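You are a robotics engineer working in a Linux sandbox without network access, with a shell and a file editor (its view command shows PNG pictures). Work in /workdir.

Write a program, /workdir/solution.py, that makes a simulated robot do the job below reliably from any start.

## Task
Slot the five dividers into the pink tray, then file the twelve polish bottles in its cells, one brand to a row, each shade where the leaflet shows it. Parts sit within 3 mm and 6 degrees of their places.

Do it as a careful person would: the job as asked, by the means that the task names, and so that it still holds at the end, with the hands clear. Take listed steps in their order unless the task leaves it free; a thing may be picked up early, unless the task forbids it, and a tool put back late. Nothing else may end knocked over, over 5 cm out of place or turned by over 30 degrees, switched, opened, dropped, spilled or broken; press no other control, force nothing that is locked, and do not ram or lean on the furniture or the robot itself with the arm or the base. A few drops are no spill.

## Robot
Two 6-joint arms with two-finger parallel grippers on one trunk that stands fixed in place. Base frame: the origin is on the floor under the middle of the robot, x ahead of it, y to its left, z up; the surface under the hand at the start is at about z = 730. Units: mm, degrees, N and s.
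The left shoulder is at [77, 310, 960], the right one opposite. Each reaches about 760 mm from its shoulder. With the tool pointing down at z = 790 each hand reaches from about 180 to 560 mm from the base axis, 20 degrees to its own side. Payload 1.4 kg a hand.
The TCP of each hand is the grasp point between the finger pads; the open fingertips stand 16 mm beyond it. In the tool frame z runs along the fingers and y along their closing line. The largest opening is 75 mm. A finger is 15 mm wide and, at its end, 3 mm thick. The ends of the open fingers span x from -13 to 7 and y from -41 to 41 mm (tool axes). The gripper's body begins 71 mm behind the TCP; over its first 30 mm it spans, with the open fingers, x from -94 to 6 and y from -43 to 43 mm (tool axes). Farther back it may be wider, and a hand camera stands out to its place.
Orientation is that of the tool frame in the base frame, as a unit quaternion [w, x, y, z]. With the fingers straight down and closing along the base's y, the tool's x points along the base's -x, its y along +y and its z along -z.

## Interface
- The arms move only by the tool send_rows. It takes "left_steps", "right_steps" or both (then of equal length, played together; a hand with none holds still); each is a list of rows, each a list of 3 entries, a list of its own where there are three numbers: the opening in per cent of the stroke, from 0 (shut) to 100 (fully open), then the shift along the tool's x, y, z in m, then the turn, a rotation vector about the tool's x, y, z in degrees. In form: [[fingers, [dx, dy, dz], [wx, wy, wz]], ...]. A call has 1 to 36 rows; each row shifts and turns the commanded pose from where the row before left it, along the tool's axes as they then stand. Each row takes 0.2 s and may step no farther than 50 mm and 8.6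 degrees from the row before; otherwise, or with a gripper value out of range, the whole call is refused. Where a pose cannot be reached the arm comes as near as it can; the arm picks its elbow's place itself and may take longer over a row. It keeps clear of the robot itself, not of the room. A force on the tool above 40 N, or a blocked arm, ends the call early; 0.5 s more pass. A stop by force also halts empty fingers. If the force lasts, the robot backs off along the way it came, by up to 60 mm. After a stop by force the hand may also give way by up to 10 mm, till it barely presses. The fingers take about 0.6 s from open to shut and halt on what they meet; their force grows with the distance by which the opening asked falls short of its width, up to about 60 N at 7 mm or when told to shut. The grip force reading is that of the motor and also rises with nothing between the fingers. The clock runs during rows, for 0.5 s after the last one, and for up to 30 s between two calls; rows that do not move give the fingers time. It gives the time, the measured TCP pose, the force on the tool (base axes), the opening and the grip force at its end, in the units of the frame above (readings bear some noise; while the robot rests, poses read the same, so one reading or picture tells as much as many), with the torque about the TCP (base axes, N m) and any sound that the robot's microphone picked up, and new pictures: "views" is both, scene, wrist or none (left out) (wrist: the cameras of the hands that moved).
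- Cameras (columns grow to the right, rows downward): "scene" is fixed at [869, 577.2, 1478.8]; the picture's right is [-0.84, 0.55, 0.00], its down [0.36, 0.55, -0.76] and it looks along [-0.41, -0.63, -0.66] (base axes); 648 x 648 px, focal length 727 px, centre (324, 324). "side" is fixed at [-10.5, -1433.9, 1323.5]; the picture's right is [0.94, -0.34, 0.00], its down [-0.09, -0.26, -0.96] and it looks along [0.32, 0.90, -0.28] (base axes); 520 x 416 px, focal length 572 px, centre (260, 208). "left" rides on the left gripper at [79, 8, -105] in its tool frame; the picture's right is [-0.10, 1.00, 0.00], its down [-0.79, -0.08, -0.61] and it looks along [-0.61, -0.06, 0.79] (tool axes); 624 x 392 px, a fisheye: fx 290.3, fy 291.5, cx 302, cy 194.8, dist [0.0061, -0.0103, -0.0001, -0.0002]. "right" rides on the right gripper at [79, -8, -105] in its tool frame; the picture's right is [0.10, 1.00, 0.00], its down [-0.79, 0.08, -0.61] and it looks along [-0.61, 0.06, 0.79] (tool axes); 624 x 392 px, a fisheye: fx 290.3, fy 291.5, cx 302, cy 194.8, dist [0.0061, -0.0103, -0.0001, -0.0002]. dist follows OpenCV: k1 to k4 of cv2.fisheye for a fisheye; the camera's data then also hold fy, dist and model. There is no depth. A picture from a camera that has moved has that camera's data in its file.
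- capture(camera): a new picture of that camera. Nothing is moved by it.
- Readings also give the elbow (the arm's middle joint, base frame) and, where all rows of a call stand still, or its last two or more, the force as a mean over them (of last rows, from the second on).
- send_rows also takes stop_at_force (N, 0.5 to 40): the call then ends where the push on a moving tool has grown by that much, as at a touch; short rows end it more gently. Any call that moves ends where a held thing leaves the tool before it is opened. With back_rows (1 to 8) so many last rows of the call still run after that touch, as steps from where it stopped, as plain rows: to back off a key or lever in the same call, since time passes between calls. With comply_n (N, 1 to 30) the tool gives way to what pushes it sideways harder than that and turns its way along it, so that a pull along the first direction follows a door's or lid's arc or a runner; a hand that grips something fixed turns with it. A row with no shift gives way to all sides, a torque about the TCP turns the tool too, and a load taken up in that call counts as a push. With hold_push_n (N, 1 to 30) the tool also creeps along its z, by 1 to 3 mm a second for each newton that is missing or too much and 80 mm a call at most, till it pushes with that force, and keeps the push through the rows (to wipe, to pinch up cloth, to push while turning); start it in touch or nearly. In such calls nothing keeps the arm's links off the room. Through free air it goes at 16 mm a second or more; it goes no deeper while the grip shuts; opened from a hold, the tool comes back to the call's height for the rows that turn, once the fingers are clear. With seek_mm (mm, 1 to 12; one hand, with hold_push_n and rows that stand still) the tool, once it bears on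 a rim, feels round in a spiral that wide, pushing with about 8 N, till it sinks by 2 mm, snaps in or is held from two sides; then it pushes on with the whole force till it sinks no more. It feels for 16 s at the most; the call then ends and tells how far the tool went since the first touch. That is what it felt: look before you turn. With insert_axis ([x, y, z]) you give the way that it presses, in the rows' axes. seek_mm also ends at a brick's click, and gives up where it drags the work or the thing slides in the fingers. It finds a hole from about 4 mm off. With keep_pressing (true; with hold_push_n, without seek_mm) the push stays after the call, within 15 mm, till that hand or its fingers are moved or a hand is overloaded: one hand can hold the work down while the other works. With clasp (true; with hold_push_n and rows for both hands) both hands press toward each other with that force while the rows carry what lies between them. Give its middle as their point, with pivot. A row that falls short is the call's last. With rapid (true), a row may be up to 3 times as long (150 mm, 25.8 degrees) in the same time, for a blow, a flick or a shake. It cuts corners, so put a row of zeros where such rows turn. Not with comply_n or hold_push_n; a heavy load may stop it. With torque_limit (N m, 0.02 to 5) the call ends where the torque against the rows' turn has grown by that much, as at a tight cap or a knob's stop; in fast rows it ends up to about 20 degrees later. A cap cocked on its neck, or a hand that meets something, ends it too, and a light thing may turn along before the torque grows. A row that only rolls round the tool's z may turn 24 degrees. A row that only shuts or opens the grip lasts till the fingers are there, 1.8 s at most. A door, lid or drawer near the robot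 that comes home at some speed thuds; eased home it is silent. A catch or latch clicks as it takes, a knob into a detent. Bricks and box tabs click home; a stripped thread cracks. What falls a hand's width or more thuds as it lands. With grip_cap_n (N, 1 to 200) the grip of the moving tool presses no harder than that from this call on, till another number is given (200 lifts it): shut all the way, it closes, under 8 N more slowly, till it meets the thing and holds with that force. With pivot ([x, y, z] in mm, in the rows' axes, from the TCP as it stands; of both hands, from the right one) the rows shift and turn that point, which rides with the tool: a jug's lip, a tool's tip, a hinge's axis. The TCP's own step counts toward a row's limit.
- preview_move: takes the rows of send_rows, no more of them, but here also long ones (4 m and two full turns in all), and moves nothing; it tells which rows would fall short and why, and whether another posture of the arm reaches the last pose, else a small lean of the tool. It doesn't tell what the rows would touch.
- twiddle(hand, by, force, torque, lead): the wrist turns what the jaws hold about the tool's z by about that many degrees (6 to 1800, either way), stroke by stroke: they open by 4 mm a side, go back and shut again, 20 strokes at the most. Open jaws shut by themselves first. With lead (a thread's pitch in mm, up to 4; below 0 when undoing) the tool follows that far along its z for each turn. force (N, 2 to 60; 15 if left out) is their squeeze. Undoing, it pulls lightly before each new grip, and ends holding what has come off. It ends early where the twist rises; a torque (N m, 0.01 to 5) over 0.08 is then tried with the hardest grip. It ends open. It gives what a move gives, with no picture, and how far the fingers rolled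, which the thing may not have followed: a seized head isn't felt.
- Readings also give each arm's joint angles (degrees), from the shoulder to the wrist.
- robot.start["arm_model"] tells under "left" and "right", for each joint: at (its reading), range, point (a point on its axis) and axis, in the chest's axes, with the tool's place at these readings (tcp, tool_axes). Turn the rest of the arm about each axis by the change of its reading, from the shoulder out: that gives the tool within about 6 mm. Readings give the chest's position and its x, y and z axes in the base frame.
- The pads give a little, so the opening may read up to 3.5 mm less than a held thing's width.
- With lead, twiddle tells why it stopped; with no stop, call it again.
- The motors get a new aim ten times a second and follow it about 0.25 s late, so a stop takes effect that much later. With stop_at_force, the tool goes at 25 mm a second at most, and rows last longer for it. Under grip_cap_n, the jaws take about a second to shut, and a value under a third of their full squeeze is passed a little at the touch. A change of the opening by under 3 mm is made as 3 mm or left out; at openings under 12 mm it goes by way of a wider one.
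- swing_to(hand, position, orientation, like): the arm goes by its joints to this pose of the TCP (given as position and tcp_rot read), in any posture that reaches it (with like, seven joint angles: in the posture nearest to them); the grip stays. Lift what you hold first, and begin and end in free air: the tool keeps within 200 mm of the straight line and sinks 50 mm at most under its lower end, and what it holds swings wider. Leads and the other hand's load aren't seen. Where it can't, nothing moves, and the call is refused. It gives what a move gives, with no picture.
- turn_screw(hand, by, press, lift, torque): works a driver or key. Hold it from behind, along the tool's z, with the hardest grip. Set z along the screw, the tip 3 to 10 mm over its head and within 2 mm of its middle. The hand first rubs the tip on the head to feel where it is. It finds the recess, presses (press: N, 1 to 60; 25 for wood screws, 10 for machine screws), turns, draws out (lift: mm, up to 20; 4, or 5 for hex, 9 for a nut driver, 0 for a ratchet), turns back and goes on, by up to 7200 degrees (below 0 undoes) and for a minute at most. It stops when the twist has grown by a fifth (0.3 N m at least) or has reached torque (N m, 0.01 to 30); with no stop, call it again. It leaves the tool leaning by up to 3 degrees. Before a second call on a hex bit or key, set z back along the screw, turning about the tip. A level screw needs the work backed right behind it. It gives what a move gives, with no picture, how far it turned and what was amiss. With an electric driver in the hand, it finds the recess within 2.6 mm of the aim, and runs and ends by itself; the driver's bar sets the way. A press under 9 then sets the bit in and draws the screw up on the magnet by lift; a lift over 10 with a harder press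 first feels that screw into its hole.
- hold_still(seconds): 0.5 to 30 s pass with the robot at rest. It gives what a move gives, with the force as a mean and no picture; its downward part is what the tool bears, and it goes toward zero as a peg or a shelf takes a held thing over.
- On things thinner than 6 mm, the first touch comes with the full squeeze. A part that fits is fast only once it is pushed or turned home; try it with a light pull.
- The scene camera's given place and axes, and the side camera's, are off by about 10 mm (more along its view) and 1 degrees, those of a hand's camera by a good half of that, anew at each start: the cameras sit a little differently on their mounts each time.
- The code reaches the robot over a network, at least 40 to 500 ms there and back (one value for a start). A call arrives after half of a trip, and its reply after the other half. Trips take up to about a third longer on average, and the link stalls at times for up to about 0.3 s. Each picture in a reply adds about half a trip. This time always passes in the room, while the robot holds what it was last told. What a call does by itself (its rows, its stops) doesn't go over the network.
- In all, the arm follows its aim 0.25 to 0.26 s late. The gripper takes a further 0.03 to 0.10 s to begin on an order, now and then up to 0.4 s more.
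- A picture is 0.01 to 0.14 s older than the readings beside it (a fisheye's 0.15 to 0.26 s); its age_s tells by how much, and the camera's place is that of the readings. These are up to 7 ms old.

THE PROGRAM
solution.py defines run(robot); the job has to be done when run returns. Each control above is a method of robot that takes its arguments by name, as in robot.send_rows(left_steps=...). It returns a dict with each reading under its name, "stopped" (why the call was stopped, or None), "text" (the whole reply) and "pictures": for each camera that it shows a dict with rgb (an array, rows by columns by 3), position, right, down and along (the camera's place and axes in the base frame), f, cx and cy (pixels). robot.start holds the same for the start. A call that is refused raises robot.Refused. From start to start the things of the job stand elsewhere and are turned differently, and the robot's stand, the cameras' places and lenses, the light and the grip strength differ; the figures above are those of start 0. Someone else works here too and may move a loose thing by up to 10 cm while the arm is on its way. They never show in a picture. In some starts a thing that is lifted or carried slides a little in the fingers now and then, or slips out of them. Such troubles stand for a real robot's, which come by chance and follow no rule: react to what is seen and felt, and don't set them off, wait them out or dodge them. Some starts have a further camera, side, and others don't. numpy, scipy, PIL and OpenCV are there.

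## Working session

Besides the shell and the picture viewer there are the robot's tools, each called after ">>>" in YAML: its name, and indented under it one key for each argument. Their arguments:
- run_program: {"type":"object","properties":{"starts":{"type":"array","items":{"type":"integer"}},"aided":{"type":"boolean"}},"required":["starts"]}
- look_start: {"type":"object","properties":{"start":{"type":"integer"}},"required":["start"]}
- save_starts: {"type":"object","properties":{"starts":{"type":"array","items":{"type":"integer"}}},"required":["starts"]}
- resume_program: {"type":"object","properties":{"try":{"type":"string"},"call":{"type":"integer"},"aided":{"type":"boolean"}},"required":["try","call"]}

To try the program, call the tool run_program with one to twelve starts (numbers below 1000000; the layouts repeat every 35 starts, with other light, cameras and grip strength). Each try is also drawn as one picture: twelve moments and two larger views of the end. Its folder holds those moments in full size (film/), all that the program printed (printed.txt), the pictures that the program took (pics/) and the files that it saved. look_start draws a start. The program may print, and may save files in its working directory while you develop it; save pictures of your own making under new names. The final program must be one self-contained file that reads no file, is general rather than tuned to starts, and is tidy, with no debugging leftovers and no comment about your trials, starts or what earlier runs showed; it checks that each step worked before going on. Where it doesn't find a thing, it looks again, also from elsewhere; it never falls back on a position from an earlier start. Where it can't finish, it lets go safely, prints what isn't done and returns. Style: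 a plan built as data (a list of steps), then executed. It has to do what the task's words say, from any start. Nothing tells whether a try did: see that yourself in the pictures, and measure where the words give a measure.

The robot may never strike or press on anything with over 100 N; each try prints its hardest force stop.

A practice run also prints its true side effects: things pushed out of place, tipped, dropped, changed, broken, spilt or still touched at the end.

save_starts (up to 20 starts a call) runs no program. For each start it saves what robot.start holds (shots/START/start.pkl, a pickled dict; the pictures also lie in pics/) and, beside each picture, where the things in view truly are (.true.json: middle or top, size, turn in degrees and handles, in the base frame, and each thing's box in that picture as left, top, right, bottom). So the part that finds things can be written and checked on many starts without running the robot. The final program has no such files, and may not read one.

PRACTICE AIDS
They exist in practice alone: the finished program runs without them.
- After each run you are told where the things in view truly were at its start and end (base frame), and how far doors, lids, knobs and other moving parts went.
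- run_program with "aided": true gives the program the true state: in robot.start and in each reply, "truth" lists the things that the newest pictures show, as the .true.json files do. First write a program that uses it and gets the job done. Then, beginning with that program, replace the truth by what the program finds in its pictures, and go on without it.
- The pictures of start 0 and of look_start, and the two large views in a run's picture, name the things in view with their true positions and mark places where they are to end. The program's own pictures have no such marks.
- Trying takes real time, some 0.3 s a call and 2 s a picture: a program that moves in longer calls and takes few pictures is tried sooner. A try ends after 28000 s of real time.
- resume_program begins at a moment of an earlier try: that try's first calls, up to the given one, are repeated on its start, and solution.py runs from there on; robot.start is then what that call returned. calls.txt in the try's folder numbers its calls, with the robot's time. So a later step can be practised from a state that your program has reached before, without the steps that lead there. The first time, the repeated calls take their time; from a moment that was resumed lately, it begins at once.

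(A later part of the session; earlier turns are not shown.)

```bash
cd /workdir && cat src/g_solids.py src/h_things.py src/i_divider.py src/j_bottle.py
```

```text
# ------------------------------------------------------------------ solids


@dataclass
class Solid:
    """A box whose upright edges are rounded; with the full radius it is a cylinder."""
    pose: np.ndarray
    half: np.ndarray
    radius: float = 0.0

    @staticmethod
    def upright(half, bottom, top, radius=0.0, at=(0, 0)):
        return Solid(shift([*at, (bottom + top) / 2]), np.array([*half, (top - bottom) / 2]), radius)

    def placed(self, T):
        return Solid(T @ self.pose, self.half, self.radius)

    def distance(self, points):
        over = np.abs((points - self.pose[:3, 3]) @ self.pose[:3, :3]) - self.half
        a, b, high = over[..., 0] + self.radius, over[..., 1] + self.radius, over[..., 2]
        wide = np.hypot(np.maximum(a, 0), np.maximum(b, 0)) + np.minimum(np.maximum(a, b), 0) - self.radius
        return np.hypot(np.maximum(wide, 0), np.maximum(high, 0)) + np.minimum(np.maximum(wide, high), 0)

    def balls(self):
        """Balls along the box's long directions that nearly fill it."""
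        radius = max(self.half.min(), 4.0)
        spans = np.maximum(self.half - 0.75 * radius, 0) * (self.half > 1.2 * radius)
        centres = grid(*(np.linspace(-s, s, int(np.ceil(s / radius)) + 1) for s in spans))
        return carried(self.pose, np.c_[centres, np.full(len(centres), radius)])


def clearance(balls, solids, enough=60.0):
    """For each set of balls (n, m, 4), its least distance from the solids."""
    least = np.full(balls.shape[0], enough)
    low, high = (balls[..., :3] - balls[..., 3:]).min((0, 1)), (balls[..., :3] + balls[..., 3:]).max((0, 1))
    for solid in solids:
        centre, span = solid.pose[:3, 3], np.abs(solid.pose[:3, :3]) @ solid.half + enough
        if np.all((centre + span > low) & (centre - span < high)):
            least = np.minimum(least, (solid.distance(balls[..., :3]) - balls[..., 3]).min(1))
    return least


def block(low, high):
    low, high = np.array([low, high], float)
    return Solid(shift((low + high) / 2), (high - low) / 2)


STAND = [block([-100, -490, 790], [163, 490, 858]), Solid.upright((45, 45), 850, 1500, 45, (-35, 0)),
         *(Solid.upright((48, 48), 850, 1050, 48, shoulder(side)[:2]) for side in (-1, 1))]
# ------------------------------------------------------------------ things


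def is_upright(pose):
    return pose[2, 2] > np.cos(np.radians(20))


@dataclass
class Grips:
    """Ways to hold a thing: the tool's poses in its frame as the fingers shut and once they hold it."""
    taking: np.ndarray
    holding: np.ndarray
    width: np.ndarray
    cost: np.ndarray
    PLAY = 13.0

    @property
    def opening(self):
        return self.width + self.PLAY

    def __getitem__(self, which):
        return Grips(self.taking[which], self.holding[which], self.width[which], self.cost[which])


def pinch(points, azimuth, tilt, beyond):
    """Tool poses whose fingertips pass points by so many millimetres."""
    return hand_pose(points, azimuth, tilt) @ shift(np.multiply.outer(beyond - 16, Z))


@dataclass
class Stage:
    """A part of a held thing's way down: poses to pass through, how near the last it must get along its axes, and
    whether a picture has to show that."""
    poses: list
    tolerance: tuple
    seen: bool = True


def way_down(place, tolerance=(6, 6, 6)):
    return [Stage([raised(place, 44)], (14, 14, 14)), Stage([raised(place, 33), raised(place, 0.5)], tolerance)]


@dataclass(eq=False)
class Thing:
    """A divider or a bottle. Its frame has its origin under its middle and z up through it."""
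    name: str
    shape: object
    pose: np.ndarray = None
    place: np.ndarray = None
    views: list = field(default_factory=list)
    examined: bool = False

    @property
    def middle(self):
        return apply(self.pose, self.shape.middle)

    @property
    def solids(self):
        return [solid.placed(self.pose) for solid in self.shape.solids]


def closest(views, point, count=6):
    """The views that show a point largest."""
    return sorted((view for view in views if view.shows(view.project(point))), key=lambda view: -view.scale_at(point))[:count]


def refine(shape, pose, views, deviations, reaches, about=None):
    """Fit a shape's pose to its edges in the views, searching so many millimetres wide in turn.

    The deviations tell how far it may be off, along and about the axes of a frame (its own, if none is given).
    Returns the pose and how well it matches."""
    about = pose if about is None else about
    if not views:
        return pose, Match(0, 0)
    within, x = inverse(about) @ pose, np.zeros(6)

    def moved(x):
        return about @ nudged(np.eye(4), x) @ within

    for reach in reaches:
        guess = moved(x)
        matches = [(view, *shape.match_edges(view, guess, reach * view.scale_at(guess[:3, 3]))) for view in views]

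        def residuals(x):
            trial = moved(x)
            return np.concatenate([((view.project(apply(trial, points)) - pixels) * normals).sum(1)
                                   for view, points, pixels, normals, _ in matches])

        x, _, left = solve(residuals, x, loose(deviations), max(0.5, reach / 3), noise=max(1.0, reach / 2), rounds=2)
    return moved(x), Match((np.abs(left) < 1.2).sum(), sum(match[-1] for match in matches))
# ---------------------------------------------------------------- dividers

PITCH = 41.0


class Divider:
    """A white plate that stands on its edge, its length along its x."""
    HEIGHT, THICKNESS, NOTCH = 26.0, DIVIDER_THICKNESS, 6.0
    turns, weight = (0, 180), 0.0

    def __init__(self, length, slots, notches=()):
        self.length, self.slots = length, slots
        self.solids = [Solid.upright((length / 2, self.THICKNESS / 2), 0, self.HEIGHT)]
        self.ends = grid([-length / 2, length / 2], [0], [0])
        self.feet = [Solid.upright((6, 9), 0, 10, 0, (side * (length / 2 - 15), 0)) for side in (-1, 1)]
        self.middle = self.HEIGHT / 2 * Z
        ends = np.sort(np.r_[-length / 2, length / 2, [x + side * self.NOTCH / 2 for x in notches for side in (-1, 1)]])
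        top = ends[:, None] * X + self.HEIGHT * Z
        self.outline = Outline.join([Outline.line(a, b, Y, 'ridge', 2.5) for a, b in zip(top[::2], top[1::2])]
                                    + [Outline.line(p - 0.4 * Y, p + 0.4 * Y, (-1) ** k * X, 'end', 0.25, 0.1)
                                       for k, p in enumerate(top)])

    def grips(self, pose):
        """Pinches on the top edge from which the hand's camera sees the near end; a hand short of room leans aside."""
        from_end, azimuth, tilt, lean = grid([58, 46, 34, 22], [0, 180], np.arange(-20, 41, 5), [0, -3, 3, -6, 6]).T
        pads = (from_end - self.length / 2)[:, None] * heading(azimuth) + (self.HEIGHT - 7) * Z
        holding = pinch(pads, azimuth, tilt, 7)
        return Grips(shift(pads) @ turn(0, lean) @ shift(-pads) @ holding, holding, np.full(len(pads), self.THICKNESS),
                     (58 - from_end) / 8 + np.abs(tilt - 5) / 15 + np.maximum(tilt - 25, 0) / 5 + np.abs(lean) / 1.5)

    def way_in(self, place, grip):
        """The near end dips into its slot first and nudges the tray along, so that the far end clears the rim."""
        flip, half = turn(2, 180 * (grip.holding[0, 0] > 0)), self.length / 2

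        def over(ahead, height, rise):
            return place @ flip @ shift([ahead - half, 0, height]) @ turn(1, -np.degrees(rise / self.length)) @ shift(half * X) @ flip

        return [Stage([over(11, 44, 8)], (14, 14, 14)), Stage([over(4.2, 29, 8)], (2.4, 1.4, 4)),
                Stage([over(-2.6, 17.5, 8), over(-2.6, 13, 4)], (14, 14, 6), False), Stage([over(-1, 0, 0)], (14, 14, 6), False)]

    def fit(self, pose, views, table):
        """The pose that the edges show, and its match; in a slot a divider can only be too high, elsewhere it is level."""
        for slot in (table.tray @ slot @ turn(2, k) for slot in self.slots for k in self.turns):
            if np.abs(apply(pose, self.ends) - apply(slot, self.ends)).max() < 8:
                return refine(self, slot, views, (0.7, 0.7, 3, 0.02, 2, 0.3), (5, 3, 2, 1))
        level = flat_pose(*pose[:2, 3], table.footing(pose[:3, 3]), bearing(pose[:3, 0]))
        return refine(self, level, views, (6, 6, 0.05, 0.02, 0.02, 6), (5, 3, 2, 1))

    def fit_held(self, pose, view):
        return refine(self, pose, [view], (3, 1.5, 0.05, 0.02, 0.02, 1), (4, 2, 1))

    def match_edges(self, view, pose, reach):
        lines = Profiles(view, self.outline.placed(pose), max(reach, 2))
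        ridge = lines.white_ridge(self.THICKNESS * view.scale_at(apply(pose, self.outline.points)))
        score = np.where((self.outline.kinds == 'ridge')[:, None], ridge, lines.rise(lines.colours.min(-1)))
        found, pixels = lines.best(score, 12)
        return self.outline.points[found], pixels[found], lines.normals[found], view.shows(lines.pixels).sum()


LONG = Divider(160.0, [flat_pose(x, 0, TRAY_FLOOR, 90) for x in (PITCH / 2, -PITCH / 2)], (-PITCH, 0, PITCH))
SHORT = Divider(119.0, [flat_pose(0, y, TRAY_FLOOR, 0) for y in (0, PITCH, -PITCH)])


def find_dividers(views, table, shapes, taken):
    """Poses of standing dividers of these shapes, from the white ridges that the views agree on outside the taken solids."""
    steps = np.arange(-330.0, 331)
    plane = table.board @ shift(Divider.HEIGHT * Z)
    points = grid(steps, steps, [0])
    total, weight = np.zeros((2, len(steps), len(steps)), np.float32)
    for view in views:
        ridges = cv2.morphologyEx((view.rgb * view.gain).min(-1), cv2.MORPH_TOPHAT, np.ones((7, 7), np.uint8))
        pixels = view.project(apply(plane, points)).reshape(len(steps), -1, 2)
        total += view.shows(pixels) * np.minimum(view.lookup(ridges, pixels), 50)
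        weight += view.shows(pixels)
    free = (box_distance(points, np.eye(4), BOARD_HALF) < -3) & ~table.in_tray(apply(plane, points))
    for solid in taken:
        free &= solid.distance(apply(plane, points)) > 5
    evidence = total / (weight + 0.3) * free.reshape(weight.shape)
    found = []
    for shape in shapes:
        best, length = (-np.inf, None), int(shape.length)
        for yaw in np.arange(0, 180, 2.0):
            rotation = cv2.getRotationMatrix2D((330, 330), -yaw, 1)
            turned = cv2.blur(cv2.warpAffine(evidence, rotation, evidence.shape), (2, 1))
            on, piece = (cv2.blur(turned, (1, n)) for n in (length, 15))
            within, beyond = ([np.roll(piece, side * (length // 2 + out), 0) for side in (-1, 1)] for out in (-8, 8))
            score = np.minimum(on, 2 * np.minimum(*within)) - sum(beyond) / 4 - np.maximum(np.roll(on, 7, 1), np.roll(on, -7, 1))
            if score.max() > best[0]:
                best = (score.max(), plane @ turn(2, yaw) @ shift(points[score.argmax()] - shape.HEIGHT * Z))
        pose, match = shape.fit(best[1], views, table)
        found.append(pose if match.share > 0.7 else None)
        if match.share > 0.7:
            evidence.ravel()[box_distance(apply(plane, points), pose, np.array([length / 2, 0])) < 6] = 0
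    return found
# ----------------------------------------------------------------- bottles

LIQUID_HEIGHT = 24.0


def perceived(colours):
    """Lab values of colours, with lightness counting half."""
    flat = np.float32(np.clip(colours, 0, 255) / 255).reshape(-1, 1, 3)
    return cv2.cvtColor(flat, cv2.COLOR_RGB2Lab).reshape(np.shape(colours)) * np.float32([0.5, 1, 1])


PALETTE = perceived(grid(*[np.arange(4, 256, 8)] * 3))


def palette_index(colours):
    levels = np.clip(colours, 0, 255).astype(np.int32) >> 3
    return levels[..., 0] << 10 | levels[..., 1] << 5 | levels[..., 2]


def tone(colour, lights, wood=(0,), glare=(0,), tolerance=7.0):
    """For each palette entry, its likeness to a colour in several lights, with mirrored wood and glare on it."""
    light, wood, glare = grid(lights, wood, glare).T[..., None]
    looks = perceived((light * np.array(colour) + wood * WOOD_COLOUR) * (1 - glare) + 235 * glare)
    apart = np.min([np.square(PALETTE - look).sum(1) for look in looks], 0)
    return np.float32(1 / (1 + apart / (2 * tolerance ** 2)) ** 2)


GROUND = np.max([tone(WOOD_COLOUR, (0.7, 0.85, 1, 1.15, 1.3), tolerance=4), tone(MAT_COLOUR, (0.7, 0.85, 1, 1.2), tolerance=3),
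                 tone((235, 230, 225), (0.7, 0.85, 1, 1.1), tolerance=4), tone((235, 65, 155), (0.5, 0.7, 0.9, 1.1))], 0)


def hull_points(profile, squareness=2.0, depth=1.0):
    """Points round a convex body, from its half widths at several heights and the shape of its section."""
    circle = heading(np.arange(4, 360, 9.0))[:, :2]
    section = circle / np.linalg.norm(circle, squareness, axis=1, keepdims=True) * [1, depth]
    return np.vstack([np.c_[half * section, np.full(len(section), z)] for z, half in profile])


def silhouettes(parts, eye, spacing=2.0):
    """The edges of stacked convex parts that can be seen from the eye; glass hides nothing."""
    sight = unit(40 * Z - eye)
    across = unit(np.cross(sight, X if abs(sight[2]) > 0.7 else Z))
    axes = np.stack([across, np.cross(sight, across), sight], 1)

    def flat(points):
        seen = (points - eye) @ axes
        return seen[:, :2] / seen[:, 2:] * np.linalg.norm(40 * Z - eye)

    lines, covers = [], []
    for kind in sorted(parts, key=lambda kind: abs(np.clip(eye[2], *parts[kind][[0, -1], 2]) - eye[2]) - (kind == 'glass')):
        order = cv2.convexHull(np.float32(flat(parts[kind])), returnPoints=False).ravel()
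        loop = parts[kind][np.r_[order, order[0]]]
        corners = flat(loop)
        sides = np.diff(corners, axis=0)
        run = np.r_[0, np.cumsum(np.linalg.norm(sides, axis=1))]
        at = np.linspace(0, run[-1], int(run[-1] / spacing), endpoint=False)
        points = np.stack([np.interp(at, run, loop[:, k]) for k in range(3)], 1)
        line = Outline(points, unit(np.roll(points, -1, 0) - np.roll(points, 1, 0)), unit(points.mean(0) - points),
                       np.full(len(points), kind))
        for normals, limits in covers:
            line = line.only((flat(line.points) @ normals.T - limits).max(1, initial=-1) > 1)
        lines.append(line)
        if kind != 'glass':
            normals = unit(sides[:, ::-1] * [1, -1])
            covers.append((normals, (normals * corners[:-1]).sum(1)))
    return Outline.join(lines)


class Brand:
    """The make of a bottle: its size, the white ring on its top, its parts, and the colours of cap and collar."""

    def __init__(self, size, turns, ring, parts, tones):
        self.half, self.height = np.array(size[:2]) / 2, size[2]
        self.turns, self.parts, self.tones = turns, parts, tones
        self.neck, self.width = parts['cap'][0, 2], 2 * parts['cap'][0, 0]
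        circle = heading(np.arange(0, 360, 18.0))
        self.ring = Outline(ring[0] * circle + ring[1] * Z, np.cross(Z, circle), -circle, np.full(len(circle), 'ring'))
        marks = [np.vstack([grid([16, 24, 31], [0.7 * self.half[1]], [-50, 0, 50], [0.06]),
                            grid([16, 28], [self.half[0] + 3], [-90, 90], [-0.06])]),
                 grid(self.neck + np.array([5, 15, 25]), [self.width / 2], [-40, 0, 40], [0.035 * ('cap' in tones)]),
                 grid([self.neck - 2], [self.width / 2], [-50, 0, 50], [0.06 * ('collar' in tones)]),
                 grid([self.height], [3], [0, 120, 240], [0.07])]
        self.marks, self.mark_parts = np.vstack(marks), np.repeat(range(len(marks)), [len(part) for part in marks])
        girth = self.half[0] * (1.12 if 'glass' in parts else 1)
        self.solids = [Solid.upright((girth, girth), 0, self.neck - 3, girth),
                       Solid.upright((self.width / 2,) * 2, self.neck - 3, self.height, self.width / 2)]

    def standing_grips(self):
        azimuth, tilt = grid(np.arange(0, 360, 10), [-20, -10, 0, 10, 20, 28, 35, 41, 47, 53]).T
        poses = pinch((self.height - 12) * Z, azimuth, tilt, 11)
        return Grips(poses, poses, np.full(len(poses), self.width), np.abs(tilt - 15) / 15)

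    def lying_grips(self):
        """Pinches on the cap or the body of a bottle that lies with its x downward."""
        height, flip, swing, tilt, beyond = grid([self.height - 12, self.neck + 12, 28, 17, 7], [-1, 1], [-24, -12, 0, 12, 24],
                                                 np.r_[-50:41:10, 45, 49, 53], [7, 2]).T
        on_cap = height > self.neck
        poses = pinch(height[:, None] * Z, 90 - 90 * flip + swing, tilt + 90 * flip, beyond)
        cost = np.abs(swing) / 8 + (7 - beyond) / 2 + ~on_cap * (2 + (28 - height) / 10)
        grips = Grips(poses, poses, np.where(on_cap, self.width, 2 * self.half[1]), cost)
        return grips[~on_cap | (clearance(carried(poses, hand_balls(0, self.width)), self.solids[:1]) > 0)]


BLACK_TONE = tone((22, 18, 15), (0.6, 1, 1.6), glare=(0, 0.1))
SILVER = Brand((33, 31, 80), (0, 180), (8.1, 79.4), {
    'glass': hull_points([(0, 15.4), (2, 16.3), (20, 16), (32, 15.3), (39, 13.5), (43, 10)], 5, 0.93),
    'liquid': hull_points([(7.8, 10.5), (20, 13.1), (30, 14.1), (36, 13.7), (43.6, 9.3)], 2.65, 0.94),
    'collar': hull_points([(44.8, 10), (48.5, 10)]),
    'cap': hull_points([(48.5, 9), (79.3, 9)])}, {'collar': BLACK_TONE})
BLACK = Brand((29, 29, 84), range(0, 360, 15), (7, 84), {
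    'liquid': hull_points([(5.2, 10.5), (14, 10.9), (24, 10.5), (34, 10), (39.4, 6.3)]),
    'collar': hull_points([(40, 8.7), (44, 8.7)]),
    'cap': hull_points([(44, 8.4), (83.5, 8.4)])}, {'collar': tone((50, 110, 110), (0.6, 1, 1.3)), 'cap': BLACK_TONE})
GOLD = Brand((26, 26, 72), range(0, 360, 90), (7, 72), {
    'glass': hull_points([(0, 12.3), (2, 12.9), (33, 12.9), (36, 12), (38.5, 8)], 7),
    'liquid': hull_points([(7.6, 6.5), (20, 9.5), (28, 10.1), (32, 10.1), (36, 7)], 4),
    'cap': hull_points([(38.6, 8.5), (71.5, 8.5)])}, {'cap': tone((150, 95, 30), (0.6, 0.8, 1, 1.25, 1.5), glare=(0, 0.15))})


class Bottle:
    """One shade of a brand."""
    ends = grid([0], [0], [0, 40])

    def __init__(self, brand, colour):
        self.brand, self.printed = brand, perceived(0.8 * np.array(colour) + 15)
        self.tones = dict(brand.tones, liquid=tone(colour, (0.35, 0.5, 0.7), (0.03, 0.2), (0, 0.15)),
                          ring=tone(colour, (0.8, 1.05), glare=(0, 0.2, 0.4, 0.55)))
        like = np.array([self.tones.get(kind, np.full(len(PALETTE), 0.2)) for kind in ('liquid', 'cap', 'collar', 'ring')])
        self.odds = np.float32(like / (like + GROUND + 0.3))
        self.solids, self.turns, self.middle = brand.solids, brand.turns, brand.height / 2 * Z
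        self.weight = brand.half.prod() / SILVER.half.prod()

    def grips(self, pose):
        return self.brand.standing_grips() if is_upright(pose) else self.brand.lying_grips()

    def way_in(self, place, grip):
        return way_down(place, (1.8, 1.8, 6))

    def fit(self, pose, views, table, reaches=(5, 3, 2, 1.5)):
        """The pose that the edges show, and its match; a bottle stands level unless a tilt fits far better."""
        about = pose @ shift(LIQUID_HEIGHT * Z)
        if not is_upright(pose):
            return refine(self, pose, views, (3, 6, 6, 12, 6, 0.02), reaches, about)
        level = flat_pose(*pose[:2, 3], table.footing(pose[:3, 3]), bearing(pose[:3, 0]))
        standing = refine(self, level, views, (6, 6, 0.05, 0.02, 0.02, 0.02), reaches)
        if standing[1].share > 0.55:
            return standing
        tilted = refine(self, pose, views, (6, 6, 3, 6, 6, 0.02), reaches, about)
        return tilted if tilted[1].share > standing[1].share + 0.1 else standing

    def fit_held(self, pose, view):
        """A held bottle's pose and its match; it has stayed as it was in the fingers unless a slip fits far better."""
        firm = refine(self, pose, [view], (1, 0.5, 0.7, 0.2, 0.5, 0.2), (3, 2, 1.5, 1), view.tool)
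        slipped = refine(self, pose, [view], (3, 0.7, 5, 0.5, 6, 0.5), (9, 6, 4, 2.5, 1.5, 1), view.tool)
        return slipped if slipped[1].share > firm[1].share + 0.1 else firm

    def face_score(self, pose, view):
        """How plainly a view shows edges where those of the glass's foot and of the liquid would be."""
        outline = silhouettes(self.brand.parts, apply(inverse(pose), view.eye), 1.5)
        outline = outline.only(np.isin(outline.kinds, ('glass', 'liquid')))
        lines = Profiles(view, outline.placed(pose), 0)
        looks = cv2.blur(perceived(lines.colours), (1, 5))
        step = np.linalg.norm(lines.rise(looks, 1) + lines.rise(looks, 2), axis=-1)[:, 0] / 2
        ridge = np.linalg.norm(lines.at(looks, 0) - (lines.at(looks, 3) + lines.at(looks, -3)) / 2, axis=-1)[:, 0]
        edge = np.hypot(step, ridge)
        glass = lines.shown[:, 0] & (outline.kinds == 'glass') & (outline.points[:, 2] < 18)
        liquid = lines.shown[:, 0] & (outline.kinds == 'liquid')
        return (edge / (edge + 3))[glass].sum() / max(glass.sum(), 10) + 0.1 * step[liquid].sum() / max(liquid.sum(), 10)

    def fit_faces(self, pose, views):
        """The pose of a standing bottle, turned as the views show its flat faces."""
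        yaws = np.arange(0, self.turns[1], 6.0)
        scores = np.zeros(len(yaws))
        for view in views:
            own = refine(self, pose, [view], (0.7, 0.7, 0.05, 0.02, 0.02, 0.02), (1.5, 1))[0]
            scores += [self.face_score(own @ turn(2, yaw), view) for yaw in yaws]
        fine = np.arange(0, self.turns[1], 0.25)
        smooth = np.exp(-0.5 * (wrap(fine[:, None] - yaws, self.turns[1]) / 7.5) ** 2) @ scores
        return pose @ turn(2, fine[smooth.argmax()])

    def outline(self, eye, spacing):
        outline = silhouettes({kind: part for kind, part in self.brand.parts.items() if kind != 'glass'}, eye, spacing)
        if unit(eye - self.brand.height * Z)[2] < 0.25:
            return outline
        return Outline.join([outline.only(outline.points[:, 2] < self.brand.height - 2), self.brand.ring])

    def match_edges(self, view, pose, reach):
        outline = self.outline(apply(inverse(pose), view.eye), max(2.0, 2.5 / view.scale_at(pose[:3, 3])))
        outline = outline.only(box_distance(apply(pose, outline.points), view.tray, np.r_[TRAY_HALF, TRAY_HEIGHT + 4]) > 0)
        lines = Profiles(view, outline.placed(pose), max(reach, 1.5))
        index, looks = palette_index(lines.colours), perceived(lines.colours)
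        like = np.full(index.shape, 0.2, np.float32)
        for kind, likeness in self.tones.items():
            like[outline.kinds == kind] = likeness[index[outline.kinds == kind]]
        inside, outside = np.maximum(lines.at(like, 3), lines.at(like, 5)), lines.at(like, -4)
        step = np.linalg.norm(lines.rise(looks), axis=-1) * np.sqrt(inside) * (inside >= outside)
        white = lines.colours.min(-1)
        ridge = 0.2 * (lines.at(white, 0) - np.maximum(lines.at(white, -4), lines.at(white, 4))) * np.sqrt(lines.at(like, 6))
        found, pixels = lines.best(np.where((outline.kinds == 'ring')[:, None], ridge, step), 3.5)
        return outline.points[found], pixels[found], lines.normals[found], view.shows(lines.pixels).sum()


BOTTLES = {'red': Bottle(SILVER, (215, 35, 25)), 'grey': Bottle(SILVER, (150, 175, 190)),
           'pink': Bottle(SILVER, (240, 125, 175)), 'blue': Bottle(SILVER, (20, 50, 175)),
           'orange': Bottle(BLACK, (235, 100, 25)), 'white': Bottle(BLACK, (225, 222, 220)),
           'purple': Bottle(BLACK, (90, 30, 150)), 'green': Bottle(BLACK, (40, 150, 55)),
           'yellow': Bottle(GOLD, (230, 195, 30)), 'teal': Bottle(GOLD, (15, 135, 145)),
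           'brown': Bottle(GOLD, (85, 40, 25)), 'black': Bottle(GOLD, (28, 26, 28))}
```

```bash
cd /workdir && cat src/k_leaflet.py src/l_search.py src/m_space.py src/n_scene.py
```

```text
# ----------------------------------------------------------------- leaflet


class Leaflet:
    """The sheet on its easel. Its frame lies in the sheet, at the middle of its foot, with x up the page."""
    LEAN, HALF_WIDTH, HEIGHT = 60.0, 210.0, 297.0
    PLAN, PLAN_HALF, PLAN_PITCH = np.array([64.1, -151.6, 0]), np.array([34.4, 45.6]), 22.2
    FOOT = turn(1, -LEAN) @ shift(6.5 * X)
    solids = [block([0, -HALF_WIDTH, -8], [HEIGHT, HALF_WIDTH, 0]),
              block([25, -HALF_WIDTH, 0], [170, HALF_WIDTH, 35]).placed(inverse(FOOT))]

    def __init__(self):
        foot = [np.array([0, side * self.HALF_WIDTH, 0]) for side in (-1, 1)]
        self.outline = Outline.join(
            [Outline.line(*foot, X, 'sheet', 6), *(Outline.line(p, p + 60 * X, -unit(p), 'sheet') for p in foot)]
            + [Outline.line(*(self.PLAN + corner(self.PLAN_HALF, j, 0) for j in (k, k + 1)), FACES[k], 'plan', 3) for k in range(4)])

    def match_edges(self, view, pose, reach):
        lines = Profiles(view, self.outline.placed(pose), max(reach, 2))
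        paper = (lines.colours.min(-1) > 0.72 * lines.colours.max(-1)) & (lines.colours[..., 0] > 0.93 * lines.colours[..., 1])
        contrast = np.where((self.outline.kinds == 'plan')[:, None], lines.colours[..., 1], lines.colours[..., 0])
        found, pixels = lines.best(lines.rise(contrast) * lines.at(paper, 5) * ~lines.at(paper, -4), 20)
        return self.outline.points[found], pixels[found], lines.normals[found], view.shows(lines.pixels).sum()

    def find(self, views, board):
        """The sheet's pose, from its two rows of four pink pictures, or None."""
        up, across = np.array([50, 65, 80, 100, 125, 170, 185, 200]), np.arange(-420, 421, 6.0)
        points, along = grid(up, across, [0]), np.arange(-204, 205, 6.0)
        pictures = (np.abs(wrap(along - 50, 100.5)) < 40) & (np.abs(up - 125) > 30)[:, None]
        pattern = np.float32(pictures - pictures.mean())
        votes = []
        for view in views:
            red, blue = tints(view.rgb * view.gain)
            votes.append(np.float32(((red > 0.22) & (blue > 0.03)) - 0.4) * view.clear)
        best = (0, None)
        for x, yaw in grid(np.arange(180, 340, 7), np.arange(-21, 22, 3)):
            plane = board @ flat_pose(x, 0, MAT_TOP - BOARD_TOP, yaw) @ self.FOOT
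            flat = sum(view.lookup(vote, view.project(apply(plane, points))) for view, vote in zip(views, votes))
            score = cv2.matchTemplate(flat.reshape(len(up), -1), pattern, cv2.TM_CCORR)[0]
            if score.max() > best[0]:
                best = (score.max(), plane @ shift((across[score.argmax()] - along[0]) * Y))
        if best[1] is None:
            return None
        pose, match = refine(self, best[1], views, (10, 10, 1, 0.2, 0.7, 3), (12, 8, 5, 3, 2), best[1] @ inverse(self.FOOT))
        return pose if match.share > 0.3 else None

    def read(self, views, pose):
        """The shades' names by rows from the back and from left to right, or None where they aren't plain."""
        cells = self.PLAN + grid([1, 0, -1], [1.5, 0.5, -0.5, -1.5], [0]) * self.PLAN_PITCH
        spots = cells[:, None] + grid([-1.5, 0, 1.5], [-1.5, 0, 1.5], [0])
        margin = self.PLAN + grid([-42, 46], np.linspace(-40, 40, 9), [0])
        costs = []
        for view in views:
            own, match = refine(self, pose, [view], (2, 2, 0.5, 0.1, 0.1, 0.3), (3, 2))
            pixels, around = view.project(apply(own, spots.reshape(-1, 3))), view.project(apply(own, margin))
            if match.found > 40 and view.shows(around).mean() > 0.5 and view.scale_at(apply(pose, self.PLAN)) > 0.55:
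                paper = np.median(view.colours(around)[view.shows(around)], 0)
                looks = perceived(np.median(view.colours(pixels).reshape(len(cells), -1, 3), 1) * 235 / paper)
                cost = np.array([np.linalg.norm(looks - bottle.printed, axis=1) for bottle in BOTTLES.values()]).T
                costs.append(np.where(view.shows(pixels).reshape(len(cells), -1).all(1)[:, None], np.minimum(cost, 30), 30))
        if not costs:
            return None
        cost = np.mean(costs, 0) / 2 + np.min(costs, 0) / 2
        rows = [[name for name, bottle in BOTTLES.items() if bottle.brand is brand] for brand in (SILVER, BLACK, GOLD)]
        column = {name: k for k, name in enumerate(BOTTLES)}

        def row_cost(row, names):
            return sum(cost[4 * row + k, column[name]] for k, name in enumerate(names))

        orders = [[min(itertools.permutations(names), key=lambda order: row_cost(row, order)) for row, names in enumerate(brands)]
                  for brands in itertools.permutations(rows)]
        best = min(orders, key=lambda order: sum(row_cost(*row) for row in enumerate(order)))
        return best if max(row_cost(*row) for row in enumerate(best)) < 4 * 22 else None


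LEAFLET = Leaflet()
# ------------------------------------------------------- looking for bottles


def likeness(shape, poses, views):
    """For each pose, how much the colours in the views are those of the bottle's parts there, and not beside it."""
    total, weight = np.zeros((2, len(poses)))
    height, radius, angle, share = shape.brand.marks.T
    axis, middle = poses[:, None, :3, 2], apply(poses, height[:, None] * Z)
    ahead, aside = (radius[:, None] * heading(angle)).T[:2, :, None]
    for view in views:
        sight = unit(view.eye - middle[:, :1])
        across = unit(np.cross(axis, sight))
        pixels = view.project(middle + ahead * np.cross(across, axis) + aside * across)
        shown = share * view.shows(pixels) * (((sight * axis).sum(-1) > 0.3) | (height < shape.brand.height - 1))
        shown *= min(view.scale_at(middle[0, 0]), 1.5) ** 2
        total += (shown * shape.odds[shape.brand.mark_parts, palette_index(view.colours(pixels))]).sum(1)
        weight += np.maximum(shown, 0).sum(1)
    return total / (weight + 0.2)


class Floor:
    """The area in which things may be, with the colours that the views show at several heights over it."""
    CELL = 4.0

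    def __init__(self, views, board, sheet):
        along, across = np.arange(-190, 341, self.CELL), np.arange(-420, 421, self.CELL)
        self.points = apply(board, grid(along, across, [-BOARD_TOP])).reshape(len(along), -1, 3)
        foot = apply(inverse(sheet @ inverse(Leaflet.FOOT)), self.points)
        self.open = (foot[..., 0] < 0) | (np.abs(foot[..., 1]) > Leaflet.HALF_WIDTH)
        self.views, self.levels = views, {}

    def evidence(self, odds, height, size):
        """Map of how well the views agree, at a height, on colours with high odds."""
        if height not in self.levels:
            points = self.points + height * Z
            pixels = [view.project(points) for view in self.views]
            self.levels[height] = (np.int16([palette_index(view.colours(at)) for view, at in zip(self.views, pixels)]),
                                   np.float32([view.shows(at) * np.minimum(view.scale_at(points), 1.5) ** 2
                                               for view, at in zip(self.views, pixels)]))
        index, weight = self.levels[height]
        return cv2.blur((odds[index] * weight).sum(0) / (weight.sum(0) + 0.1), (size, size))

    def peaks(self, evidence, count):
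        evidence = evidence * self.open
        evidence *= evidence >= cv2.dilate(evidence, np.ones((7, 7), np.uint8))
        return self.points.reshape(-1, 3)[np.argsort(-evidence.ravel())[:count]]

    def standing_spots(self, shape):
        liquid, cap, _, disc = shape.odds
        stack = self.evidence(liquid, 760, 4) * self.evidence(cap, 790, 2) * self.evidence(disc, 733 + shape.brand.height, 2)
        return self.peaks(stack - cv2.blur(stack, (15, 15)), 6)

    def lying_spots(self, shape):
        neck = self.evidence(shape.odds[1], 746, 3) if 'cap' in shape.tones else self.evidence(shape.odds[2], 746, 2)
        neck = cv2.morphologyEx(neck, cv2.MORPH_TOPHAT, np.ones((7, 7), np.uint8))
        near = cv2.dilate(neck, cv2.getStructuringElement(cv2.MORPH_ELLIPSE, (19, 19)))
        return self.peaks(self.evidence(shape.odds[0], 746, 5) * near, 6)


def standing_guesses(shape, spots, views, table):
    """The likeliest upright poses near the spots."""
    near = spots[:, None] + grid(np.arange(-6, 7, 3), np.arange(-6, 7, 3), [0])
    poses = shift(near * [1, 1, 0] + table.footing(near)[..., None] * Z)
    return likeliest(shape, poses, views, 3)


def lying_guesses(shape, spots, views, table):
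    """The likeliest poses, each pointing another way, in which a bottle lies or leans with its liquid near the spots."""
    azimuth, swing, rise, x, y = grid(np.arange(0, 360, 30), [-8, 8], [0, 20], np.arange(-15, 16, 5), np.arange(-15, 16, 5)).T
    guesses = []
    for spot in spots:
        near = spot * [1, 1, 0] + np.c_[x, y, 0 * x]
        height = table.footing(near) + shape.brand.half[1] * np.cos(np.radians(rise)) + LIQUID_HEIGHT * np.sin(np.radians(rise))
        poses = shift(near + height[:, None] * Z) @ turn(2, azimuth + swing) @ turn(1, 90 - rise) @ shift(-LIQUID_HEIGHT * Z)
        guesses += likeliest(shape, poses.reshape(12, -1, 4, 4), views, 6)
    return likeliest(shape, np.array(guesses)[:, None], views, 12)


def likeliest(shape, groups, views, count):
    """The best pose of each of the best groups of poses."""
    scores = likeness(shape, groups.reshape(-1, 4, 4), views).reshape(len(groups), -1)
    return [groups[k, scores[k].argmax()] for k in np.argsort(-scores.max(1))[:count]]


def find_bottles(names, views, table, sheet):
    """Poses of the bottles of these shades, wherever they stand or lie; those that aren't plain to see are left out."""
    floor, sightings, found = Floor(views, table.board, sheet), [], {}
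    for spots, guesses, least in ((floor.standing_spots, standing_guesses, 0.17), (floor.lying_spots, lying_guesses, 0.07)):
        wanting = {BOTTLES[name].brand for name in names if name not in found}
        for shape in [BOTTLES[name] for name in names if BOTTLES[name].brand in wanting]:
            for guess in guesses(shape, spots(shape), views, table):
                pose, match = shape.fit(guess, closest(views, apply(guess, shape.middle)), table)
                sightings += [(likeness(other, pose[None], views)[0] * match.share, name, pose)
                              for name, other in BOTTLES.items() if other.brand is shape.brand]
        found = {}
        find_bottles.all=sightings;find_bottles.sc={} #DBG
        for score, name, pose in sorted(sightings, key=lambda sighting: -sighting[0]):
            taken = any(np.linalg.norm((pose - other) @ [0, 0, LIQUID_HEIGHT, 1]) < 20 for other in found.values())
            if score > least and name not in found and not taken:
                found[name] = pose
                find_bottles.sc[name]=score #DBG
    return {name: pose for name, pose in found.items() if name in names}
# ---------------------------------------------------------------- planning

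SAFE_LOW, SAFE_HIGH = JOINT_LOW + [3, 3, 22, 3, 3, 3], JOINT_HIGH - 3
HOVER = 36.0
TRAVEL_ROOM, CRUISING_HEIGHT = 14.0, 850.0


def strain(q):
    """Cost of joint angles near their limits, infinite beyond them."""
    slack = np.minimum(q - SAFE_LOW, SAFE_HIGH - q)
    cost = (np.exp(-np.maximum(slack, 0) / [6, 6, 16, 6, 6, 6]) * [2, 2, 9, 2, 2, 2]).sum(-1)
    return np.where(slack.min(-1) < 0, np.inf, cost)


def room(arm, q, width, solids, load=()):
    """Least distance of an arm at joint angles q (n, 6), with balls that it carries, from the solids and its stand."""
    frames = links(arm.side, q)
    balls = np.concatenate([*(carried(frames[k], balls) for k, balls in LINK_BALLS.items()),
                            *(carried(frames[-1], balls) for balls in (hand_balls(arm.side, width), *load))], 1)
    return np.minimum(clearance(balls, STAND), clearance(carried(arm.pose_at(q) @ inverse(frames[-1]), balls), solids))


def route(arm, goal, width, solids, load=()):
    """Joint angles to pass through on a free way to the goal, or None; an empty hand keeps above the bottles if it can."""
    ends = np.array([arm.link, goal])
    end_points, end_room = forward(arm.side, ends)[:, :3, 3], room(arm, ends, width, solids, load)
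    free = {}

    def is_free(a, b):
        key = (a.tobytes(), b.tobytes())
        if key not in free:
            q = np.linspace(a, b, int(np.abs(b - a).max() / 1.5) + 2)
            apart = np.linalg.norm(forward(arm.side, q)[:, None, :3, 3] - end_points, axis=-1)
            needed = np.minimum((end_room - 2 + 0.1 * apart).min(1), TRAVEL_ROOM)
            free[key] = all((room(arm, q[k::3], width, solids, load) >= needed[k::3]).all() for k in range(min(3, len(q))))
        return free[key]

    def detours(q):
        pose = forward(arm.side, q)
        inward = -heading(bearing(pose[:3, 3] - shoulder(arm.side)))
        up, back = grid([0, 25, 55, 90, 140], [0, 25, 60, 120]).T[:, 1:, None]
        joints = backward(arm.side, shift(up * Z + back * inward) @ pose)
        return [q, *joints[np.isfinite(strain(joints))]]

    ways = [(ends[0], a, b, ends[1]) for a in detours(ends[0]) for b in detours(ends[1])]
    points = forward(arm.side, np.array(ways))[..., :3, 3] + arm.errors.usual
    legs = np.linalg.norm(np.diff(points, axis=1), axis=-1)
    too_low = np.maximum(CRUISING_HEIGHT - points[:, 1:3, 2], 0).sum(1) * np.clip(legs[:, 1] / 30 - 1, 0, 4)
    for k in np.argsort(legs.sum(1) + too_low * (not load)):
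        start, a, b, end = ways[k]
        if is_free(start, a) and is_free(b, end) and is_free(a, b):
            return [q for before, q in zip(ways[k], ways[k][1:]) if np.any(q != before)]
    return None


def rest_joints(arm):
    outward = -45 * arm.side
    return backward(arm.side, hand_pose(shoulder(arm.side) + 290 * heading(outward) + 20 * Z, outward))


def vantages(arm, point, azimuth, distance, tilt, solids):
    """Joint angles at which the hand's camera has a point in clear view, those nearest the wishes first."""
    swing, lean, farther = grid(np.arange(-90, 91, 15), np.arange(-20, 61, 10), [0, 40, 80, 140]).T
    poses = hand_pose(0 * X, azimuth + swing, lean)
    sight = arm.mount[:3, 3] + (distance + farther)[:, None] * unit([-0.38, 0, 1])
    q = arm.joints_for(shift(point - np.einsum('nij,nj->ni', poses[:, :3, :3], sight)) @ poses)
    cost = strain(q) + np.abs(swing) / 20 + np.abs(lean - tilt) / 12 + farther / 30
    q = q[np.argsort(cost)[:np.isfinite(cost).sum()]]
    return q[room(arm, q, STROKE, solids) > TRAVEL_ROOM] if len(q) else q


@dataclass
class Move:
    """How a thing gets somewhere: by which arm, in which grip, and to which pose."""
    thing: Thing
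    arm: Arm
    grip: Grips
    target: np.ndarray
    cost: float

    def sweep(self):
        """Balls that fill the hand where it takes the thing and where it leaves it, and the thing there."""
        tools = np.array([self.thing.pose @ self.grip.taking, self.target @ self.grip.holding])
        hand = carried(np.concatenate([tools, raised(tools, HOVER)]), hand_balls(self.arm.side, self.grip.opening))
        return np.vstack([*hand, *(solid.placed(self.target).balls() for solid in self.thing.shape.solids)])


def reach_costs(arms, tools, wanted):
    """Rough cost, for each arm, of reaching tool poses; only the wanted ones are examined."""
    wanted = np.broadcast_to(wanted, (len(arms),) + tools.shape[:-2])
    costs = np.full(wanted.shape, np.inf)
    for arm, cost, chosen in zip(arms, costs, wanted):
        cost[chosen] = strain(arm.joints_for(tools[chosen], 0))
    return costs


def work_costs(arms, tools, openings, solids, wanted):
    """Cost, for each arm, of working at tool poses among the solids, and of hovering over them."""
    wanted, openings = np.broadcast_to(wanted, (len(arms),) + tools.shape[:-2]), np.broadcast_to(openings, tools.shape[:-2])
    costs = np.full((len(arms), openings.size), np.inf)
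    tools, openings = tools.reshape(-1, 4, 4), openings.ravel()
    for arm, cost, chosen in zip(arms, costs, wanted):
        chosen = np.flatnonzero(chosen)
        for batch in np.array_split(chosen, len(chosen) // 300 + 1):
            cost[batch] = 0
            for height in (0, HOVER):
                if len(batch):
                    q = arm.joints_for(raised(tools[batch], height))
                    cost[batch] += strain(q) / 2
                    q, batch = q[np.isfinite(cost[batch])], batch[np.isfinite(cost[batch])]
                if len(batch):
                    least = room(arm, q, openings[batch], solids)
                    cost[batch] += np.where(least < 1.5, np.inf, 8 * np.exp(-np.abs(least) / 4))
                    batch = batch[np.isfinite(cost[batch])]
    return costs.reshape(wanted.shape)


def choose_move(arms, thing, grips, picks, targets, solids, onward=None):
    """The easiest move to one of the targets, or None.

    picks is the cost of taking the thing by each arm in each grip, onward that of finishing from the target."""
    ends = [picks] if onward is None else [picks, onward]
    wanted = np.isfinite(ends).any(0)[:, None]

    def totals(costs):
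        return sum((end[:, None] + costs).min((0, 2)) for end in ends)

    rough = np.concatenate([totals(reach_costs(arms, batch[:, None] @ grips.holding, wanted))
                            for batch in np.array_split(targets, len(targets) // 100 + 1)])
    order = np.argsort(rough)[:np.isfinite(rough).sum()]
    for batch in np.array_split(order, len(order) // 16 + 1)[:12] if len(order) else ():
        costs = work_costs(arms, targets[batch, None] @ grips.holding, grips.opening, solids, wanted)
        best = totals(costs).argmin()
        if np.isfinite(totals(costs)[best]):
            arm, grip = np.unravel_index((picks + costs[:, best]).argmin(), picks.shape)
            return Move(thing, arms[arm], grips[grip], targets[batch[best]], totals(costs)[best])
    return None
# ---------------------------------------------------------- what is where

AWKWARD, EASY, DETOUR = 4.0, 14.0, 6.0


def cell(row, column):
    """A bottle's place in the tray's frame; rows count from the back, columns from the left."""
    return flat_pose((1 - row) * PITCH, (1.5 - column) * PITCH, TRAY_FLOOR, 90)


class Tray:
    """The tray as a thing that can be drawn nearer by one of its walls."""
    middle, weight = TRAY_HEIGHT / 2 * Z, 0.0
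    solids = [Solid.upright(np.where(out[:2], TRAY_WALL / 2, TRAY_HALF), 0, TRAY_HEIGHT, 0, out[:2] * (TRAY_HALF - TRAY_WALL / 2))
              for out in FACES] + [Solid.upright(TRAY_HALF, 0, TRAY_FLOOR)]

    def grips(self, pose):
        x, side, tilt = grid([-PITCH, 0], [-1, 1], np.arange(0, 46, 5)).T
        poses = pinch(np.c_[x, side * (TRAY_HALF[1] - TRAY_WALL / 2), 0 * x] + (TRAY_HEIGHT - 6) * Z, 0, tilt, 6)
        return Grips(poses, poses, np.full(len(poses), TRAY_WALL), tilt / 15)


class Scene:
    """The things on the table as they were last seen, and how to move one among the others."""

    def __init__(self, table, arms, sheet, rows):
        self.table, self.arms, self.sheet = table, arms, sheet
        self.tray, self.home = Thing('tray', Tray(), table.tray), table.tray
        self.dividers = [Thing(f'{size} divider {k + 1}', shape, place=slot)
                         for size, shape in (('long', LONG), ('short', SHORT)) for k, slot in enumerate(shape.slots)]
        columns = sorted(range(4), key=lambda column: abs((table.tray @ cell(1, column))[1, 3]))
        self.bottles = [Thing(names[column], BOTTLES[names[column]], place=cell(row, column))
                        for row, names in enumerate(rows) for column in columns]
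        self.things, self.feet = self.dividers + self.bottles, []

    def note_feet(self):
        """The feet that the dividers stand in stay on the board."""
        self.feet = [foot.placed(thing.pose) for thing in self.dividers if thing.pose is not None for foot in thing.shape.feet]

    def follow_tray(self, drawn=False):
        """Let the things in the tray go along with what was last learnt of its place."""
        if not drawn and np.linalg.norm(difference(self.table.tray, self.tray.pose)) > 15:
            self.home = self.table.tray @ inverse(self.tray.pose) @ self.home
        for thing in self.things:
            if thing.pose is not None and box_distance(thing.middle, self.tray.pose, TRAY_HALF) < 0:
                thing.pose = self.table.tray @ inverse(self.tray.pose) @ thing.pose
        self.tray.pose = self.table.tray

    def solids(self, *without):
        ground = [block([-900, -900, -100], [900, 900, MAT_TOP - BOARD_TOP]), block([*-BOARD_HALF, -100], [*BOARD_HALF, 0])]
        known = [thing for thing in (self.tray, *self.things) if thing.pose is not None and thing not in without]
        return ([solid.placed(self.table.board) for solid in ground] + [solid.placed(self.sheet) for solid in Leaflet.solids]
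                + self.feet + [solid for thing in known for solid in thing.solids])

    def ridges(self, held):
        """The top edges of the dividers that are in their slots, in the tray's frame."""
        return [thing.shape.outline.only(thing.shape.outline.kinds == 'ridge').placed(thing.place)
                for thing in self.dividers if thing is not held and self.is_seated(thing)]

    def loose_bottles(self):
        return [thing for thing in self.bottles if thing.pose is not None and not self.table.in_tray(thing.middle)]

    def misplacement(self, thing):
        """How far a thing is from its place, in millimetres and in degrees."""
        centred = shift(thing.shape.middle)
        steps = [difference(thing.pose @ centred, self.table.tray @ thing.place @ turn(2, k) @ centred) for k in thing.shape.turns]
        if len(steps) > 4:
            return np.linalg.norm(steps[0][:3]), np.degrees(np.arccos(min(thing.pose[2, 2], 1)))
        return np.linalg.norm(steps[0][:3]), min(np.linalg.norm(step[3:]) for step in steps)

    def is_seated(self, thing):
        return thing.pose is not None and np.less(self.misplacement(thing), (2.2, 4)).all()

    def free_spots(self, thing, radius):
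        """Points on the board with nothing else within a radius."""
        points = apply(self.table.board, grid(np.arange(-130, 131, 26), np.arange(-255, 256, 30), [0]))
        balls = np.concatenate([points[:, None] + [10 * Z, 35 * Z, 60 * Z], np.zeros((len(points), 3, 1))], -1)
        return points[(clearance(balls, self.solids(thing)[2:], 99) > radius) & ~self.table.in_tray(points)]

    def standing_places(self, thing, step):
        return (shift(self.free_spots(thing, 32))[:, None] @ turn(2, np.arange(0, 360, step))).reshape(-1, 4, 4)

    def lying_places(self, thing):
        middles = shift(self.free_spots(thing, 55) + thing.shape.brand.half[1] * Z)[:, None] @ turn(2, np.arange(0, 360, 30))
        return middles.reshape(-1, 4, 4) @ turn(1, 90) @ shift(-thing.shape.middle)

    def picks(self, thing, solids):
        """A thing's grips, and the cost of taking it in each by each arm."""
        grips = thing.shape.grips(thing.pose)
        return grips, grips.cost + work_costs(self.arms, thing.pose @ grips.taking, grips.opening, solids, True)

    def own_move(self, thing, solids, tray):
        """The first move of the easiest way that stands a thing up or takes it to its place in a tray, or None."""
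        grips, picks = self.picks(thing, solids)
        upright = is_upright(thing.pose)
        goals = tray @ thing.place @ turn(2, thing.shape.turns) if upright else self.standing_places(thing, 30)
        move = choose_move(self.arms, thing, grips, picks, goals, solids)
        if isinstance(thing.shape, Divider) or not np.isfinite(picks).any() or move and move.cost < EASY:
            return move
        stops = self.standing_places(thing, 20) if upright else self.lying_places(thing)
        some_goals = goals[::len(goals) // 40 | 1, None]
        onward = work_costs(self.arms, some_goals @ grips.holding, grips.opening, solids, upright | (grips.cost < 1)).min(1)
        detour = choose_move(self.arms, thing, grips, picks, stops, solids, onward + grips.cost + DETOUR)
        return min(filter(None, (move, detour)), key=lambda move: move.cost, default=None)

    def tray_move(self, thing, without, to_beat):
        """A move of the tray that makes a thing's own move easier and leaves it near where it was found, or None."""
        inside = [other for other in self.things if other.pose is not None and self.table.in_tray(other.middle)]
        solids, options = self.solids(self.tray, *inside, *without), []
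        for pull, yaw in grid([0, 25, 42], [0, -10, 10, -20, 20]):
            target = self.home @ flat_pose(-pull, 0, 0, yaw)
            walls = [solid.placed(target) for solid in Tray.solids]
            if clearance(np.vstack([wall.balls() for wall in walls])[None], solids[2:])[0] > 6:
                move = self.own_move(thing, self.solids(self.tray, thing, *inside, *without) + walls, target)
                options.append((move.cost + 1.5 + pull / 40 + abs(yaw) / 10 if move else np.inf, target))
        cost, target = min(options, key=lambda option: option[0], default=(np.inf, None))
        if cost >= to_beat or np.linalg.norm(difference(target, self.tray.pose)) < 7:
            return None
        return choose_move(self.arms, self.tray, *self.picks(self.tray, solids), target[None], solids)

    def clearing_move(self, bottle, sweep):
        """A move that takes a bottle out of the way of balls, or None."""
        solids = self.solids(bottle)
        if not is_upright(bottle.pose):
            return self.own_move(bottle, solids, self.table.tray)
        places = self.standing_places(bottle, 30)
        apart = np.linalg.norm(places[:, None, :2, 3] - sweep[:, :2], axis=-1) - sweep[:, 3]
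        return choose_move(self.arms, bottle, *self.picks(bottle, solids), places[apart.min(1) > 40], solids)

    def next_move(self, thing):
        """The next move toward getting a thing to its place: its own, or that of the tray or of a bottle in the way."""
        direct = self.own_move(thing, self.solids(thing), self.table.tray)
        if direct and (direct.cost < AWKWARD or isinstance(thing.shape, Bottle)):
            return direct
        others = [bottle for bottle in self.loose_bottles() if bottle is not thing]
        move = self.own_move(thing, self.solids(thing, *others), self.table.tray)
        if is_upright(thing.pose):
            move = self.tray_move(thing, others, move.cost if move else np.inf) or move
        if move is None or direct and move.thing is thing and direct.cost < move.cost + DETOUR:
            return direct
        sweep = move.sweep()
        gap, bottle = min(((clearance(sweep[None], other.solids)[0], other) for other in others),
                          key=lambda pair: pair[0], default=(99, None))
        return (self.clearing_move(bottle, sweep) or direct) if gap < 6 else move
```

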